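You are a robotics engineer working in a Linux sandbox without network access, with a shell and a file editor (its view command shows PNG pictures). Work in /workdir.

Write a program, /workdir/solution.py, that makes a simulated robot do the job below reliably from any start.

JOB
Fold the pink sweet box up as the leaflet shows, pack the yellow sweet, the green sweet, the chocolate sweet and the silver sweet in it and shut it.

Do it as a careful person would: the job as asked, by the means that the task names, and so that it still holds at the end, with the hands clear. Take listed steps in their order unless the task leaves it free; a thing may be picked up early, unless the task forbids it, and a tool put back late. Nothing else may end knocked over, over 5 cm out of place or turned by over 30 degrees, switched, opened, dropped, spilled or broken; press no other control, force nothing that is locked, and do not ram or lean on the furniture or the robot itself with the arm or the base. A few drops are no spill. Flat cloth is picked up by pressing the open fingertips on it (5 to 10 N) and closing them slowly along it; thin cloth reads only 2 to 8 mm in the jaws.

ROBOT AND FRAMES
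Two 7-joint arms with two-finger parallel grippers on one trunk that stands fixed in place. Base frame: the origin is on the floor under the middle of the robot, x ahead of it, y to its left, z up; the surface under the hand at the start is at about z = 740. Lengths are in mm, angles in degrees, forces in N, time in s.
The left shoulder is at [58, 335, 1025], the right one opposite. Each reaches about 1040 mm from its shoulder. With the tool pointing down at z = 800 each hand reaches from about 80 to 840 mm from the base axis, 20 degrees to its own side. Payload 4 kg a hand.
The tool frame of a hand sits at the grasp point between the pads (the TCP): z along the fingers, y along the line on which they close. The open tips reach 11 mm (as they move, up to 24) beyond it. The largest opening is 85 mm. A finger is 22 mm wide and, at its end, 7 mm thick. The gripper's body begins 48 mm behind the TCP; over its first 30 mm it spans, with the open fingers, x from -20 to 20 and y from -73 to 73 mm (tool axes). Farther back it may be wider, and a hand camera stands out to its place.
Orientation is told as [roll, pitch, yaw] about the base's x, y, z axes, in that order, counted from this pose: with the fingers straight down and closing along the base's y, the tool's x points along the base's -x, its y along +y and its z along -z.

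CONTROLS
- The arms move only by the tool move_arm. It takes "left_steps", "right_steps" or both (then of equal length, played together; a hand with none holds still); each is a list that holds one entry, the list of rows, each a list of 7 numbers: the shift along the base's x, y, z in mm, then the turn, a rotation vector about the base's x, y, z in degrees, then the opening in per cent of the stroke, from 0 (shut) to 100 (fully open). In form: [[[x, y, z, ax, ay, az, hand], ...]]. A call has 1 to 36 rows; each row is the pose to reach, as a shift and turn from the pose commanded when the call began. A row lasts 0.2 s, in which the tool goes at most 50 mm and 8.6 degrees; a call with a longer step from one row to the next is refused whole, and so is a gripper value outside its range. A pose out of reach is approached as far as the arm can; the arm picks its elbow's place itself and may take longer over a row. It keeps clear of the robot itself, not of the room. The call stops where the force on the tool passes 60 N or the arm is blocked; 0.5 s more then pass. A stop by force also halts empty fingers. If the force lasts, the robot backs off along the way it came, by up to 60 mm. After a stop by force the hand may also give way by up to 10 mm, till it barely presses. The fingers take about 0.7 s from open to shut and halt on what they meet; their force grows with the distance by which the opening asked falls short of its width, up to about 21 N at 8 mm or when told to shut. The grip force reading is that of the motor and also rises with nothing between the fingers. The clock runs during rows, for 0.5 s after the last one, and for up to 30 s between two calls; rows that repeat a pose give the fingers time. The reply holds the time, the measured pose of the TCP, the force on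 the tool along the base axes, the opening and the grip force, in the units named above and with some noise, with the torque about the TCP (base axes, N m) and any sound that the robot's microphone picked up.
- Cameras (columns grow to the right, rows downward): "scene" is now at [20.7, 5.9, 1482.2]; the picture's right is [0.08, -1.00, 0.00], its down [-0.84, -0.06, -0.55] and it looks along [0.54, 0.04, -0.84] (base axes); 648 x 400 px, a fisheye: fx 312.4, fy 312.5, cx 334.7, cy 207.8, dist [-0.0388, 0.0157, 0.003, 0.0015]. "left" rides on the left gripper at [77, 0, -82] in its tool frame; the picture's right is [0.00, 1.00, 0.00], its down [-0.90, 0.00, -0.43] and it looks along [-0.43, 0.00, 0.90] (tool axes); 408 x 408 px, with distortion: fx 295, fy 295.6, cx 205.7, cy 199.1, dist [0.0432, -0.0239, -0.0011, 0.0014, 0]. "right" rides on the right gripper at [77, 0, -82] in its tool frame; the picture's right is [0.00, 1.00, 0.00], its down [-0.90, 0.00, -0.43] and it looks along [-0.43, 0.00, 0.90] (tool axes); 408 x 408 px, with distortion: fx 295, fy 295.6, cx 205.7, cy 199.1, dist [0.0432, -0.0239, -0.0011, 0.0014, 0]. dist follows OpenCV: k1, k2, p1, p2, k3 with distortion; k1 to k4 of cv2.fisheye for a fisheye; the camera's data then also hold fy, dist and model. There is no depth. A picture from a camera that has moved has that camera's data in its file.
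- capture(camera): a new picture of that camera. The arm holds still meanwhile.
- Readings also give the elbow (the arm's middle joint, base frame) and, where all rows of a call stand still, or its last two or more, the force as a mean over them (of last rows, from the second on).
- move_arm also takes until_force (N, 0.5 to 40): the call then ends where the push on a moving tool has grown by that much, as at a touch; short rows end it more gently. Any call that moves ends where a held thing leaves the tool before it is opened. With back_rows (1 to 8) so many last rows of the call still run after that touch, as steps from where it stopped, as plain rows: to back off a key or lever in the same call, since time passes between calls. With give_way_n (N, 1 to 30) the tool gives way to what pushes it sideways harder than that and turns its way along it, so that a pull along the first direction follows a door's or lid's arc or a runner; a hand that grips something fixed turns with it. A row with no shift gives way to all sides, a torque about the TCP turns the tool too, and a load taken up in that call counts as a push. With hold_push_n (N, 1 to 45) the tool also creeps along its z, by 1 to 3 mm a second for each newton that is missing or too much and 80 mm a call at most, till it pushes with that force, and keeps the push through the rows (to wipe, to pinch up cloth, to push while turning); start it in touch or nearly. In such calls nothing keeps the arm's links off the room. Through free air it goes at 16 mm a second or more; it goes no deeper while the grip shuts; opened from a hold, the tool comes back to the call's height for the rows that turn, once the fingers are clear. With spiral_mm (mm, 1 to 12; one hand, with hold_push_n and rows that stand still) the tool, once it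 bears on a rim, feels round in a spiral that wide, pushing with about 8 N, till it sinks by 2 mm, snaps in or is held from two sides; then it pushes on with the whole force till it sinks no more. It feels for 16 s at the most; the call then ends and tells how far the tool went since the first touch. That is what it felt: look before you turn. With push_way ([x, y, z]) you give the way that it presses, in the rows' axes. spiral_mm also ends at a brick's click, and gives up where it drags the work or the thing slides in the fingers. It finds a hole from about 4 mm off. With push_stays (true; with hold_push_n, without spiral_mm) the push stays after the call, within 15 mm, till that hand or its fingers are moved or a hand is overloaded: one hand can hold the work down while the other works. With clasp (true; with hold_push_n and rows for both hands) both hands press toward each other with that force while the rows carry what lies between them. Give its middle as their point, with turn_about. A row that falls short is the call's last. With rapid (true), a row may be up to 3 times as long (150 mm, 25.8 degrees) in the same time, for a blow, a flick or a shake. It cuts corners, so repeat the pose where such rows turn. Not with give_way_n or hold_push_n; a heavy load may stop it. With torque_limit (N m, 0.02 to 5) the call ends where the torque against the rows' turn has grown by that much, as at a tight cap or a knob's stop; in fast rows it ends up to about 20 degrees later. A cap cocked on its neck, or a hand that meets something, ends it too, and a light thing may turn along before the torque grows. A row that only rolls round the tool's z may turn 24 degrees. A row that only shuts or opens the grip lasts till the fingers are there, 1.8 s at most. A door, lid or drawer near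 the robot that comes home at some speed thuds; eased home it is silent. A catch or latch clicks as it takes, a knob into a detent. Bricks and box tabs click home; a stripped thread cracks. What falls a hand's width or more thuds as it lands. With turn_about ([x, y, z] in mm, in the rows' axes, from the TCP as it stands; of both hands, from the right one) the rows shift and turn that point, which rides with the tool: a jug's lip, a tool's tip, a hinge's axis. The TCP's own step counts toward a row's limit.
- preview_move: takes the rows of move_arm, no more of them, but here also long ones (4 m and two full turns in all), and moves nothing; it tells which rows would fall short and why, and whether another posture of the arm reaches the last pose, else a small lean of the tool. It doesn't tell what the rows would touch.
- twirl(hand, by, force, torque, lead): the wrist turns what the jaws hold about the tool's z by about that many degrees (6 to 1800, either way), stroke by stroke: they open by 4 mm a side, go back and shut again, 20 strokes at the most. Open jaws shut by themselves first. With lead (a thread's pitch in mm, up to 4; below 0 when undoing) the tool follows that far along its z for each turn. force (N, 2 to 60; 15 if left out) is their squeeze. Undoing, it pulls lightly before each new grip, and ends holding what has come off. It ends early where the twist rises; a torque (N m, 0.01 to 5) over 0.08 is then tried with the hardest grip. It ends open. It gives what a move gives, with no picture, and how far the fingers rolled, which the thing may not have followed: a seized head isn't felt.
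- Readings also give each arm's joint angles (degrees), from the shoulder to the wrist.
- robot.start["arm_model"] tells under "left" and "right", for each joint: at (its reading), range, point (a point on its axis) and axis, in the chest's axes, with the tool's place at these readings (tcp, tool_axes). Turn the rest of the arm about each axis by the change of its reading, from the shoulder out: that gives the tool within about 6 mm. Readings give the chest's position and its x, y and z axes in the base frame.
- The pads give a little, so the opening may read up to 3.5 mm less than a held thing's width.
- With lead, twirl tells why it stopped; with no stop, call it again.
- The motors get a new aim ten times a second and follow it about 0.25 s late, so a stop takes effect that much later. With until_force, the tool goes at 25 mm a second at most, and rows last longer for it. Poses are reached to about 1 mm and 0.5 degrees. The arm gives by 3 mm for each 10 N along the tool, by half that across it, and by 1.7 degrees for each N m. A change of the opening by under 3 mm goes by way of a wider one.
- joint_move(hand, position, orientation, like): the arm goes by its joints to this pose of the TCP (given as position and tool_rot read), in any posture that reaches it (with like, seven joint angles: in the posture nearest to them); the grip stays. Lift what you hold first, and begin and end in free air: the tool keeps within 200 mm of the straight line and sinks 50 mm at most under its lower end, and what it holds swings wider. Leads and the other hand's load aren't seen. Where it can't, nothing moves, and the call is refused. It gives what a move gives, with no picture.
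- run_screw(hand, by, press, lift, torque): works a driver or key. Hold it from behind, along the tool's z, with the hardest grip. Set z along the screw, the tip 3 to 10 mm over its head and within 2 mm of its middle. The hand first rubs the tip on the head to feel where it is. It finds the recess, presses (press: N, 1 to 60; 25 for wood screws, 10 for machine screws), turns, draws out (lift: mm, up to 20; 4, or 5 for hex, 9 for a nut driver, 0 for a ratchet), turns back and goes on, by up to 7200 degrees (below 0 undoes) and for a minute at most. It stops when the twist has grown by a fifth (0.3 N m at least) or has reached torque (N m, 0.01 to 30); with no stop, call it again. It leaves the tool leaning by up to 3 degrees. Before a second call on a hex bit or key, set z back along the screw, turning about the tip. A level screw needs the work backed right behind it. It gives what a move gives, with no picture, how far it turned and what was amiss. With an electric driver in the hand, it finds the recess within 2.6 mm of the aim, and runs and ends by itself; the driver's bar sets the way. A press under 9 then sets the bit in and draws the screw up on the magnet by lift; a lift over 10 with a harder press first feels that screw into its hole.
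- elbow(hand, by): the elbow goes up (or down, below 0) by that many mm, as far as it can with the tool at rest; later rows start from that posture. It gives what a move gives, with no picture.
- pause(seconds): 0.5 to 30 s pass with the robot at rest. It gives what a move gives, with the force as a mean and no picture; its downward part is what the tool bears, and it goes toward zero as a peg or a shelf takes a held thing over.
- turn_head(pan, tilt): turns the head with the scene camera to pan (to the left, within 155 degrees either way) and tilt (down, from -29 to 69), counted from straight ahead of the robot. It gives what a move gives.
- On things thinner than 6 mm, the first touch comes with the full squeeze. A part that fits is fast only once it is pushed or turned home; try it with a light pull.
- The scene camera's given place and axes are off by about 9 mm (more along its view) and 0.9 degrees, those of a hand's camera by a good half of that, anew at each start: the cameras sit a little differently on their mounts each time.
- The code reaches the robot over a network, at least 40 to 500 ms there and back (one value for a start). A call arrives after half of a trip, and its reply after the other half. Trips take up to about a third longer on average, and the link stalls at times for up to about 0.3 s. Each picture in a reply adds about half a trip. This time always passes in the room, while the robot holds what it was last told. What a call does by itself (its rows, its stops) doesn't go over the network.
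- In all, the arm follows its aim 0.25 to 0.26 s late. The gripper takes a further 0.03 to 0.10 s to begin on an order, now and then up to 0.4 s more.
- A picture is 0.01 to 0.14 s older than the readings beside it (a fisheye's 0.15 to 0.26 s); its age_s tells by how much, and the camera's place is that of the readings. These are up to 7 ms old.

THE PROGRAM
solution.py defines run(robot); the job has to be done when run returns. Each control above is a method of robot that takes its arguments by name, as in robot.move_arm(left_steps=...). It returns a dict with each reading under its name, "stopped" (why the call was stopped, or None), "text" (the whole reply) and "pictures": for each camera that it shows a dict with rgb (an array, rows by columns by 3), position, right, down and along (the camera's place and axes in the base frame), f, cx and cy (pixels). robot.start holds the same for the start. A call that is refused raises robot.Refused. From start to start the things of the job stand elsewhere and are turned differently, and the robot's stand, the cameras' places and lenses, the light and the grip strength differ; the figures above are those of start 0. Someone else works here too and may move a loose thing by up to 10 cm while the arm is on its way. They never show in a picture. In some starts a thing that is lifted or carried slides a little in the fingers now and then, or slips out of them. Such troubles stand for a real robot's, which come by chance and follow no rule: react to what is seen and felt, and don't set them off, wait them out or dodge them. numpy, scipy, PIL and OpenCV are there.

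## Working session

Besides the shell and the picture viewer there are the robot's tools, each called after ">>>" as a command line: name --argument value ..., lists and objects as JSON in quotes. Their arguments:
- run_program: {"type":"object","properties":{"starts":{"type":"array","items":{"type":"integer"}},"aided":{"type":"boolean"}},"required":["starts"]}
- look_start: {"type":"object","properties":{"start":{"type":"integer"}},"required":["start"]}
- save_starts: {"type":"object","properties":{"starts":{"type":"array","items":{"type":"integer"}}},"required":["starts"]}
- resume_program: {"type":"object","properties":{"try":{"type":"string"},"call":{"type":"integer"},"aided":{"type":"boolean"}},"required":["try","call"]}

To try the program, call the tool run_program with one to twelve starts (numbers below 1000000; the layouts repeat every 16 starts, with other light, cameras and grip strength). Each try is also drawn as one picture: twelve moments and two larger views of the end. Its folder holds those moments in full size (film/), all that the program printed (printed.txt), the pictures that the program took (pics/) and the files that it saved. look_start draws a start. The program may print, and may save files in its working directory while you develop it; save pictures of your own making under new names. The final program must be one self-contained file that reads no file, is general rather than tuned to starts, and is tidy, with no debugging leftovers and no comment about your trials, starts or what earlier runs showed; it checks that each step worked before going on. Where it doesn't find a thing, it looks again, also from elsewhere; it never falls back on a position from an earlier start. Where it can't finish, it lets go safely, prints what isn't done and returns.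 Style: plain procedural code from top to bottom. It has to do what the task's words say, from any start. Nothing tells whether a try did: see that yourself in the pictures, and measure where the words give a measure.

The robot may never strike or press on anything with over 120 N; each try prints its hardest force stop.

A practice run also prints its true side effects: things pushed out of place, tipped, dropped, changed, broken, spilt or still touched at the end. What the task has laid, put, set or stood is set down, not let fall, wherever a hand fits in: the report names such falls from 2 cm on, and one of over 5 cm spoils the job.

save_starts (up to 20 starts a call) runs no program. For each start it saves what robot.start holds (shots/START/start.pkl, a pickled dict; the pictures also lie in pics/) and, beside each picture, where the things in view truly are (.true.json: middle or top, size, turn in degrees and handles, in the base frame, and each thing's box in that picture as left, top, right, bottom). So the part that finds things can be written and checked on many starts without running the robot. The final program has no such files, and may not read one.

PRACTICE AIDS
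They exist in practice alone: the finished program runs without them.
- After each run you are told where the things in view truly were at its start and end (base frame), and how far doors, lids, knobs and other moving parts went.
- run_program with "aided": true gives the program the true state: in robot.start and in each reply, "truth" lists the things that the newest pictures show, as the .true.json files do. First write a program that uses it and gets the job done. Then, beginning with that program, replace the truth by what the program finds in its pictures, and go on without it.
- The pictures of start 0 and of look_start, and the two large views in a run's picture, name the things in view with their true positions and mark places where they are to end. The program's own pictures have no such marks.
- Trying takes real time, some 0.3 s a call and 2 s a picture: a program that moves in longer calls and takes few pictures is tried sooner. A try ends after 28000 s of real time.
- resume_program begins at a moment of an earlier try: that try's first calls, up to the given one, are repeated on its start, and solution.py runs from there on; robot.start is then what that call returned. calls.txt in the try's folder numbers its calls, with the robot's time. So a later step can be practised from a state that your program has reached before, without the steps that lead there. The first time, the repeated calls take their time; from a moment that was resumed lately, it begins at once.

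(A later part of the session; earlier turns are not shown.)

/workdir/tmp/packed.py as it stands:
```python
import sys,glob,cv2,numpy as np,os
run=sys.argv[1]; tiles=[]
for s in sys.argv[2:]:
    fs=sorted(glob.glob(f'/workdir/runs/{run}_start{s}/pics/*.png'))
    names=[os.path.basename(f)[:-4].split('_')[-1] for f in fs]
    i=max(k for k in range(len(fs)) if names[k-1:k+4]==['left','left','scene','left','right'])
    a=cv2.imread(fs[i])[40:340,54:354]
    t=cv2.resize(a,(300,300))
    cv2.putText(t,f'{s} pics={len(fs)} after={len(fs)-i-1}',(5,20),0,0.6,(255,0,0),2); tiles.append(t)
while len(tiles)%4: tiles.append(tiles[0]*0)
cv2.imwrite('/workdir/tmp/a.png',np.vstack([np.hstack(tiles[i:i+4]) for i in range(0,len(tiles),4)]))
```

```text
truly, parts that move: pink sweet box right side turns from 90 (shut) to 0 (open) degrees: 0 at the start, 0 to 161.5 on the way, 89.7 at the end; pink sweet box right front ear turns from 90 (shut) to 0 (open) degrees: -0 at the start, -78.8 to 149 on the way, 89.6 at the end; pink sweet box inner wall turns from 90 (shut) to 0 (open) degrees: -0 at the start, -0 to 108.4 on the way, 87.8 at the end; pink sweet box right back ear turns from 90 (shut) to 0 (open) degrees: 0 at the start, -78.9 to 155.1 on the way, 89.4 at the end; pink sweet box front wall turns from 90 (shut) to 0 (open) degrees: -0 at the start, -0 to 90.5 on the way, 89.5 at the end; pink sweet box back wall turns from 90 (shut) to 0 (open) degrees: -0 at the start, -0.2 to 90.5 on the way, 87.7 at the end; pink sweet box wall top turns from 90 (shut) to 0 (open) degrees: -0 at the start, -0 to 134.8 on the way, 92.7 at the end; pink sweet box left side turns from 90 (shut) to 0 (open) degrees: 0 at the start, 0 to 161.5 on the way, 89.7 at the end
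The box is folded, packed and shut.
```

```bash
cd /workdir; cmp solution.py tmp/solution_093.py && cmp solution.py runs/093_start104/solution.py && echo same; ls runs/093_start104; ls runs/093_start104/pics | wc -l; python3 tmp/packed.py 093 104 105 106 107 108 109 110 111 112 113 114 115 && cp tmp/a.png tmp/packed_093.png; cat runs/093_start112/printed.txt
```

```text
same
calls.txt
film
film.png
pics
printed.txt
solution.py
220
The box is folded, packed and shut.
```

View /workdir/tmp/packed_093.png

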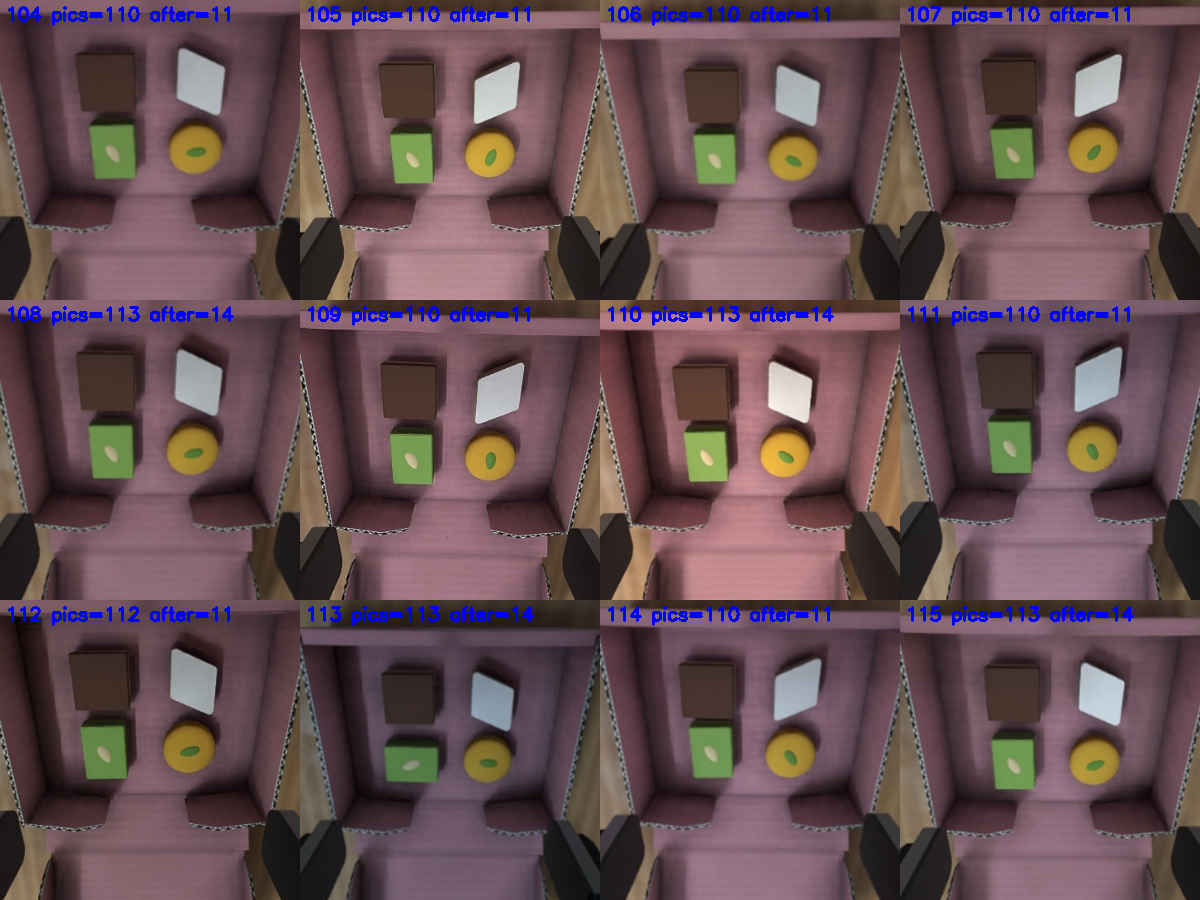

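```bash
cd /workdir && cmp solution.py tmp/solution_093.py && echo same && wc -l solution.py && ls runs | tail -14 && ls runs/093_start112 && cat runs/093_start112/printed.txt && python3 -m pyflakes solution.py 2>/dev/null; grep -n "open(\|truth\|imwrite\|pickle\|DEBUG\|debug" solution.py | head
```

```text
same
1251 solution.py
092_start7
092_start9
093_start104
093_start105
093_start106
093_start107
093_start108
093_start109
093_start110
093_start111
093_start112
093_start113
093_start114
093_start115
calls.txt
film
film.png
pics
printed.txt
solution.py
The box is folded, packed and shut.
```

```bash
cd /workdir && wc -l runs/093_start1*/calls.txt && head -5 runs/093_start112/calls.txt && ls runs/093_start112/pics | grep png | tr '\n' ' ' && echo && echo && ls runs/093_start111/pics | grep png | tr '\n' ' '
```

```text
  355 runs/093_start104/calls.txt
  363 runs/093_start105/calls.txt
  358 runs/093_start106/calls.txt
  353 runs/093_start107/calls.txt
  359 runs/093_start108/calls.txt
  357 runs/093_start109/calls.txt
  360 runs/093_start110/calls.txt
  366 runs/093_start111/calls.txt
  377 runs/093_start112/calls.txt
  360 runs/093_start113/calls.txt
  353 runs/093_start114/calls.txt
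  363 runs/093_start115/calls.txt
 4324 total
1 1.1 s turn_head
2 2.7 s move_arm
3 16.6 s joint_move
4 30.4 s joint_move
5 31.5 s turn_head
000_left.png 000_right.png 000_scene.png 009_scene.png 011_left.png 012_right.png 015_left.png 016_right.png 018_left.png 019_right.png 022_scene.png 023_left.png 024_right.png 031_scene.png 032_left.png 033_right.png 035_scene.png 036_left.png 041_scene.png 042_left.png 043_right.png 054_scene.png 055_right.png 064_scene.png 065_right.png 069_scene.png 070_left.png 071_right.png 081_scene.png 082_left.png 089_scene.png 090_right.png 094_scene.png 095_left.png 096_right.png 101_scene.png 102_left.png 107_scene.png 108_left.png 119_scene.png 120_left.png 128_scene.png 129_left.png 131_scene.png 132_left.png 157_scene.png 158_left.png 173_scene.png 174_left.png 182_scene.png 183_left.png 187_scene.png 188_left.png 189_right.png 193_scene.png 194_right.png 198_scene.png 199_right.png 205_scene.png 206_left.png 210_scene.png 211_left.png 212_right.png 221_scene.png 222_right.png 231_scene.png 232_right.png 241_scene.png 242_right.png 247_scene.png 248_left.png 252_scene.png 253_left.png 254_right.png 266_scene.png 267_right.png 270_left.png 273_left.png 278_left.png 284_scene.png 285_left.png 292_left.png 295_left.png 298_left.png 304_left.png 309_scene.png 310_left.png 317_left.png 320_left.png 323_left.png 329_left.png 334_scene.png 335_left.png 342_left.png 345_left.png 348_left.png 353_left.png 359_scene.png 360_left.png 367_left.png 370_left.png 372_scene.png 373_left.png 374_right.png 376_scene.png 377_left.png 381_scene.png 382_left.png 383_right.png 407_scene.png 408_left.png 409_right.png 

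000_left.png 000_right.png 000_scene.png 009_scene.png 011_left.png 012_right.png 015_left.png 016_right.png 018_left.png 019_right.png 022_scene.png 023_left.png 024_right.png 032_scene.png 033_left.png 034_right.png 036_scene.png 037_left.png 042_scene.png 043_left.png 044_right.png 057_scene.png 058_right.png 067_scene.png 068_right.png 073_scene.png 074_left.png 075_right.png 085_scene.png 086_left.png 093_scene.png 094_right.png 098_scene.png 099_left.png 100_right.png 105_scene.png 106_left.png 111_scene.png 112_left.png 123_scene.png 124_left.png 133_scene.png 134_left.png 136_scene.png 137_left.png 160_scene.png 161_left.png 169_scene.png 170_left.png 174_scene.png 175_left.png 176_right.png 180_scene.png 181_right.png 185_scene.png 186_right.png 192_scene.png 193_left.png 197_scene.png 198_left.png 199_right.png 210_scene.png 211_right.png 222_scene.png 223_right.png 233_scene.png 234_right.png 239_scene.png 240_left.png 244_scene.png 245_left.png 246_right.png 258_scene.png 259_right.png 262_left.png 265_left.png 270_left.png 276_scene.png 277_left.png 284_left.png 287_left.png 290_left.png 296_left.png 301_scene.png 302_left.png 309_left.png 312_left.png 315_left.png 321_left.png 326_scene.png 327_left.png 334_left.png 337_left.png 340_left.png 345_left.png 351_scene.png 352_left.png 359_left.png 362_left.png 364_scene.png 365_left.png 366_right.png 368_scene.png 369_left.png 373_scene.png 374_left.png 375_right.png 398_scene.png 399_left.png 400_right.png 
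```

View /workdir/runs/093_start112/film.png

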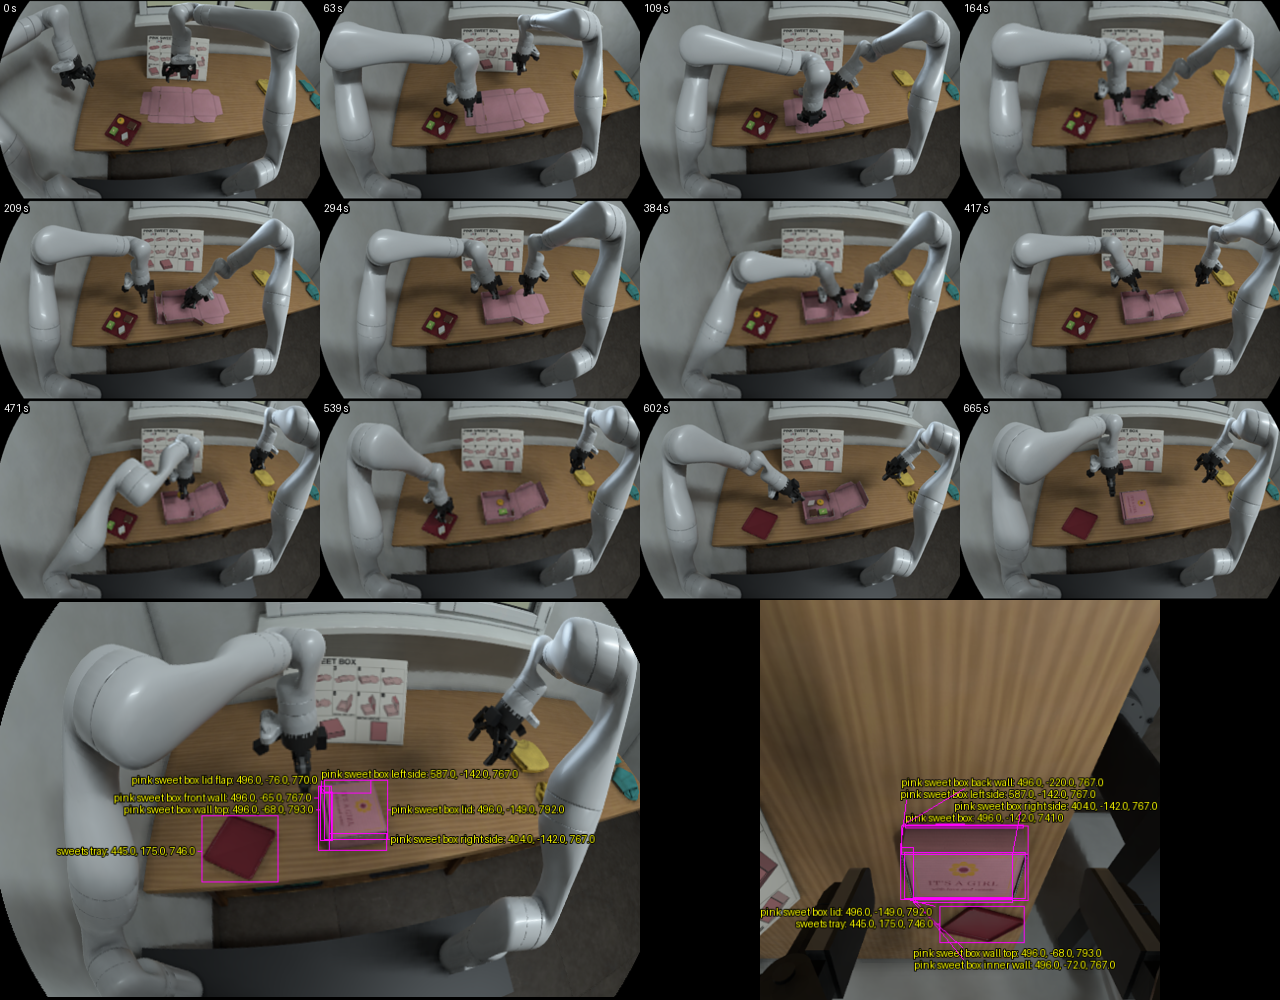

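```bash
cd /workdir && sed -n 108,168p runs/093_start112/calls.txt | tr '\n' ';' && echo && python3 - <<'E'
from PIL import Image, ImageDraw
names=['132_left','158_left','174_left','183_left','188_left']
W=Image.new('RGB',(408*5,408))
for i,n in enumerate(names):
    im=Image.open(f'runs/093_start112/pics/{n}.png').convert('RGB'); ImageDraw.Draw(im).text((5,5),n,fill=(255,255,0)); W.paste(im,(408*i,0))
W.save('tmp/s112_wall.png')
E
grep -n "^def " solution.py | sed -n 1,200p | tr '\n' ' '
```

```text
108 208.5 s move_arm;109 208.7 s capture;110 208.9 s capture;111 210.1 s move_arm;112 210.2 s capture;113 210.4 s capture;114 214.8 s move_arm;115 218.7 s move_arm;116 225.1 s move_arm;117 226.4 s move_arm;118 227.4 s move_arm;119 228.9 s move_arm;120 230.3 s move_arm;121 231.8 s move_arm;122 233.2 s move_arm;123 235.2 s move_arm;124 237.2 s move_arm;125 238.5 s move_arm;126 239.5 s move_arm;127 241.0 s move_arm;128 242.4 s move_arm;129 243.9 s move_arm;130 245.3 s move_arm;131 247.8 s move_arm;132 249.0 s move_arm;133 250.1 s move_arm;134 253.1 s move_arm;135 253.2 s capture;136 253.5 s capture;137 254.7 s move_arm;138 257.0 s move_arm;139 258.0 s move_arm;140 262.1 s move_arm;141 265.1 s move_arm;142 271.6 s move_arm;143 272.9 s move_arm;144 273.9 s move_arm;145 275.3 s move_arm;146 277.9 s move_arm;147 279.1 s move_arm;148 280.4 s move_arm;149 283.4 s move_arm;150 283.5 s capture;151 283.8 s capture;152 285.0 s move_arm;153 287.2 s move_arm;154 288.3 s move_arm;155 290.1 s move_arm;156 291.2 s move_arm;157 292.1 s joint_move;158 294.0 s move_arm;159 294.1 s capture;160 294.3 s capture;161 295.8 s move_arm;162 297.4 s move_arm;163 299.6 s move_arm;164 299.8 s capture;165 300.0 s capture;166 300.2 s capture;167 303.6 s move_arm;168 308.3 s move_arm;
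46:def cs(angle): 51:def turn(*rotvec): 56:def wrap(angle, period=360): 60:def to_world(points, place=None): 65:def to_box(points): 72:def both_halves(half): 77:def along_outline(corners, spacing=5.0): 84:def panel_list(): 110:def box_faces(folds): 126:def look(camera): 143:def project(view, points, mount=None): 164:def sample(image, pixels, outside=0): 171:def grid(xs, ys, z): 176:def silhouette(view, outlines): 183:def edge_matches(view, faces, place, reach): 215:def fit_box(views, place, reaches=(12, 6, 4), calibrate=False): 243:def mismatch(views, place, folds): 256:def measure_fold(views, name, angles): 262:def search_box(view, yaws): 287:def working_place(view): 307:def sweet_pixels(view, colour): 319:def match_shape(view, pixels, shape, middle, radius, taken): 347:def match_sweet(view, name, middle, radius): 361:def best_grip(view, name, spot, yaw, shape, failed): 384:def measured(hand): 389:def resync(hand): 394:def tip_length(opening): 399:def tip(hand): 405:def force(hand): 410:def world_pose(point, camera, opening=0, tilt=np.eye(3)): 416:def pose(u, v, z, camera, lean=0, opening=0, lean_u=0): 422:def least_lean(hand, goal, most): 431:def shifted(hand, du=0, dv=0, dz=0): 437:def compliance(hand): 454:def pushing(hand, goal, push): 459:def turn_between(a, b): 463:def rows_between(start, goal, step): 472:def move(step=45, hold=0, left=None, right=None, **options): 511:def go(hand, path, step=45, hold=0, **options): 515:def go_by_joints(hand, goal, like=None): 524:def press_down(hand, newtons, height): 536:def lift_off(hand, height=90): 548:def park(opening=0): 552:def get_ready(): 561:def survey(): 585:def locate(*cameras): 600:def inspect(hand, name, angles): 609:def distance(place, other): 614:def slide_blank(): 642:def hold_box(hand, spot, lean, newtons, other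): 660:def straight(length): 665:def hooked(angle, back=0): 672:def meet_edge(hand, hinge, way, length, camera, push, lean=0): 697:def lifting_arc(at, shape, top, push): 706:def crease(hand, name, hinge, way, length, camera, end, squeeze, shape=None, lean=0, push=12, dv=0): 739:def fold_side(end, hand, v): 747:def fold_far_side(): 755:def fold_near_side(): 762:def turn_ear(hand, end, wall): 784:def fork(v, z, width, lean): 790:def lift_front_wall(): 805:def roll_front_wall(start): 827:def pinch_front_wall(): 845:def lock_front_wall(): 867:def fold_front(): 880:def fold_back_ears(): 889:def crease_lid(): 901:def way_back(angle): 906:def raise_back_wall(): 931:def hover(spot, height, bearing, opening): 938:def look_down(spot, height=150, bearing=90): 943:def find_sweet(name, hint): 957:def pick_sweet(name, spot, bearing, width, spare): 982:def carry(path): 995:def lower(): 1001:def release(): 1008:def place_sweet(name): 1026:def missing_in_box(names): 1041:def pack_sweet(name): 1056:def pack_sweets(): 1068:def lid_point(back, lid, along): 1073:def on_lid(back, lid, gap=0, share=1): 1082:def on_flap(lid, flap, gap=0): 1088:def measure_lid(): 1114:def push_lid_over(back, lid): 1130:def bend_flap(): 1143:def tuck_flap(): 1166:def press_lid(): 1174:def seat_lid(): 1181:def shut_lid(): 1203:def let_go(): 1221:def persist(step): 1233:def run(robot): 
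```

View /workdir/tmp/s112_wall.png

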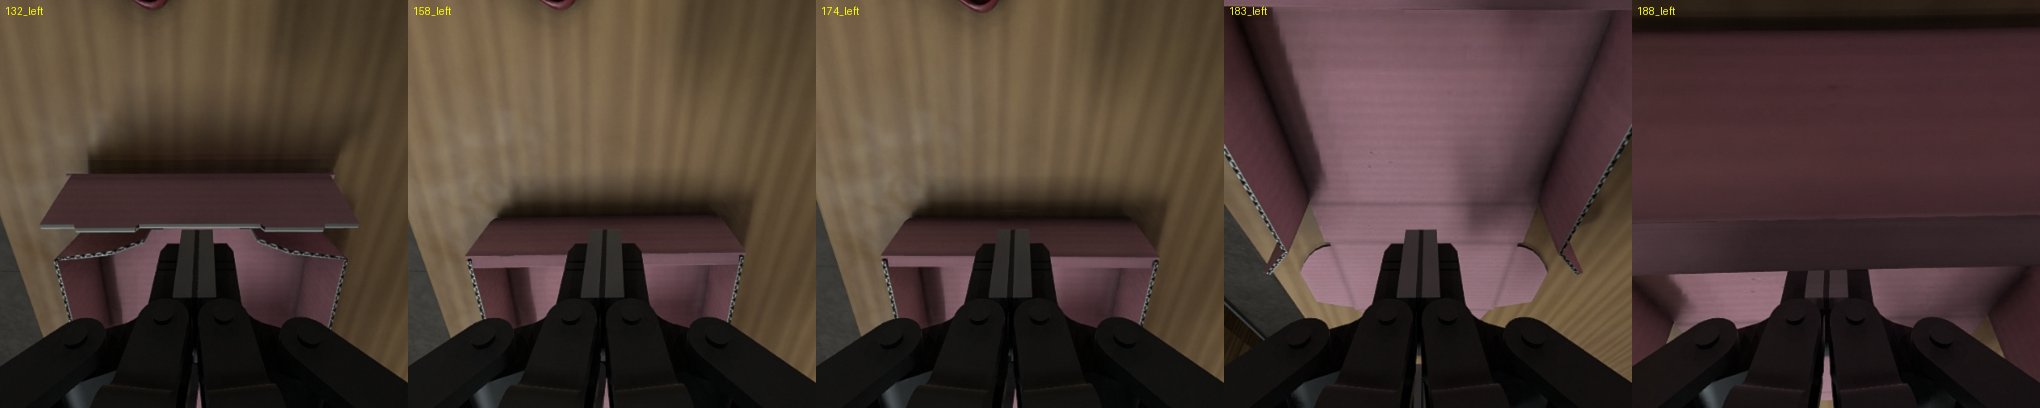

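```bash
cd /workdir && sed -n 822,880p solution.py && sed -n 1,44p solution.py && sed -n 1200,1251p solution.py
```

```text
    go('left', raising, hold=1)
    above = [pushing('left', fork(77.5, 42, width, 40), [0, -3, 0]) for width in range(85, 50, -6)]
    go('left', above + [over_inner_wall(a) for a in range(-35, 66, 5)], 8, hold=1)


def pinch_front_wall():
    """Pinch the inner wall at its lower edge and draw it up a little, till its tabs are over their slots.

    Then ease the pinch and stroke the wall down, which sends the tabs home.
    """
    for low in (11, 10, 9):
        if READ['left_gripper_width'] > 40:
            return
        go('left', fork(77.5, low, 28, 0), 8, hold=2)
        go('left', shifted('left', dz=np.clip(low - tip('left')[2], -6, 2)), hold=1)
        for v, rise in ((69, 0), (71, 3), (72, 6), (73, 9), (74, 11)):
            go('left', pose(0, v, low + rise, 0), hold=3)
            if READ['left_gripper_width'] < 11:
                go('left', pose(0, tip('left')[1] - 1, 5, 0, 0, 10), 3, hold=4)
                return
        go('left', pose(0, 71, low, 0), 2, hold=1)


def lock_front_wall():
    """Roll and pinch the front wall till it stands upright and its tabs have clicked into the base."""
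    FOLDS.update({'near side': 90, 'far side': 90, 'near front ear': 90, 'far front ear': 90})
    for tries_left in range(5, -1, -1):
        go('left', pose(0, 130, 120, 90))
        if inspect('left', 'front', (90, 70, 50, 22)) == 90:
            go('left', pose(0, 73, 65, 90))
            go('left', pose(0, 73, 47, 90), 3, hold=2)
            go('left', pose(0, 73, 110, 90))
            if NOW.get('clicked'):
                return
        if not tries_left:
            raise Failed('the front wall did not lock')
        NOW['clicked'] = False
        FOLDS.update(top=87, inner=93)
        roll_front_wall(18 if FOLDS['front'] < 40 else 40)
        pinch_front_wall()
        opening = min(100, READ['left_gripper_width'] / 0.85 + 35)
        go('left', (*shifted('left', dz=1)[:2], opening), hold=2)
        go('left', shifted('left', dz=80))


def fold_front():
    """Turn the front ears in, crease the wall top and roll the front wall over the ears."""
    hold_box('right', (0, -30, 2), -30, 35, (-60, 150, 110, 90))
    for end in ENDS:
        turn_ear('left', end, 'front')
    go('left', pose(0, 200, 80, 90))
    crease('left', 'top', (0, 127.6), (0, 1), 54.9, 90, 145, 4, hooked)
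    lift_front_wall()
    lock_front_wall()
    UNSURE.intersection_update({'near back ear', 'far back ear'})
    lift_off('right')


def fold_back_ears():
"""Fold the pink sweet box, pack the four sweets in it and shut it.

Box frame: the origin is on the table under the middle of the box's base, v points to the
front wall, u to the side away from the robot, z up.  Lengths in mm, angles in degrees.
"""
import cv2
import numpy as np
from scipy.optimize import least_squares
from scipy.spatial.transform import Rotation

TABLE = 740.0
UP = np.array([0.0, 0.0, 1.0])
HANDS = ('left', 'right')
SHOULDERS = {'left': np.array([60, 335, 1025]), 'right': np.array([60, -335, 1025])}
FINGERS_DOWN = np.diag([-1.0, 1.0, -1.0])
HALF_FINGER = 11.8
ENDS = {'near': -1, 'far': 1}

# A shape: outline, the turns that tell it apart, the heights between which it shows its colour
# and the ways to grip it (turn, width).
SWEETS = {
    'yellow': ([21 * np.array([np.cos(a), np.sin(a)]) for a in np.arange(24) * np.pi / 12], [0], (12, 15),
               [(a, 42) for a in range(0, 180, 15)]),
    'green': ([(-23, 17), (23, 17), (23, -17), (-23, -17)], range(0, 180, 3), (16, 22), [(0, 34), (90, 46)]),
    'chocolate': ([(-20, 20), (20, 20), (20, -20), (-20, -20)], range(0, 90, 3), (18, 22),
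                  [(0, 40), (90, 40)]),
    'silver': ([(-22.8, 15.4), (10.3, 15.4), (22.8, -15.4), (-10.3, -15.4)], range(0, 180, 3), (21, 21),
               [(0, 31), (-68, 31)])}
ON_EDGE = ([(-20, 9), (20, 9), (20, -9), (-20, -9)], range(0, 180, 6), (33, 38), [(0, 18), (90, 44)])
SLOTS = {'yellow': (33, -31), 'green': (-33, -30), 'chocolate': (-33, 27), 'silver': (33, 26)}

NOW = {}        # 'robot', the box's 'place' (x, y, yaw), its working place 'home', 'clicked', 'carrying'
READ = {}       # the newest readings
AIM = {}        # hand: commanded position, rotation and opening
MOUNT = {}      # camera: measured error of its mount (shift, turn) in its own axes
WOOD = {}       # camera: the table's colour in its pictures
FOLDS = {}      # panel: the angle at which it stands
UNSURE = set()  # panels whose angle is known only roughly
PACKED = []     # the sweets that lie in their slots


class Failed(Exception):
    """A step did not work, also when tried again."""


# ---------------------------------------------------------------- the job

def let_go():
    """Set down what is carried, free what is pinched and draw both hands back."""
    for hand in HANDS:
        try:
            resync(hand)
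            if hand == 'left' and NOW.get('carrying'):
                lower()
                release()
            if READ[hand + '_gripper_width'] > AIM[hand][2] * 0.85 + 1:
                go(hand, (*AIM[hand][:2], min(100, READ[hand + '_gripper_width'] / 0.85 + 15)), hold=2)
            position, rot, opening = AIM[hand]
            if position[2] < TABLE + 200:
                go(hand, (position - 120 * rot[:, 2], rot, opening), 15)
            go_by_joints(hand, AIM[hand])
        except (Failed, NOW['robot'].Refused) as trouble:
            print('The %s hand could not be drawn back: %s.' % (hand, trouble))


def persist(step):
    """Do a step; after trouble let go and take it up again where it stands.  Gives the lasting trouble."""
    for _ in range(3):
        try:
            step()
            return None
        except (Failed, NOW['robot'].Refused) as error:
            trouble = str(error)
            let_go()
    return trouble


def run(robot):
    for state in (NOW, READ, AIM, MOUNT, WOOD, FOLDS, UNSURE, PACKED):
        state.clear()
    NOW['robot'] = robot
    READ.update(robot.start)
    for hand in HANDS:
        AIM[hand] = (*measured(hand), 100)
    stages = {'finding the box': [get_ready, survey, slide_blank],
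              'folding it up': [fold_far_side, fold_near_side, fold_front, fold_back_ears, crease_lid,
                                raise_back_wall],
              'packing the sweets': [pack_sweets],
              'shutting the lid': [shut_lid]}
    for done, steps in enumerate(stages.values()):
        for step in steps:
            trouble = persist(step)
            if trouble:
                print('Stopped, as %s. Not done: %s.' % (trouble, ', '.join(list(stages)[done:])))
                return
    print('The box is folded, packed and shut.')
```

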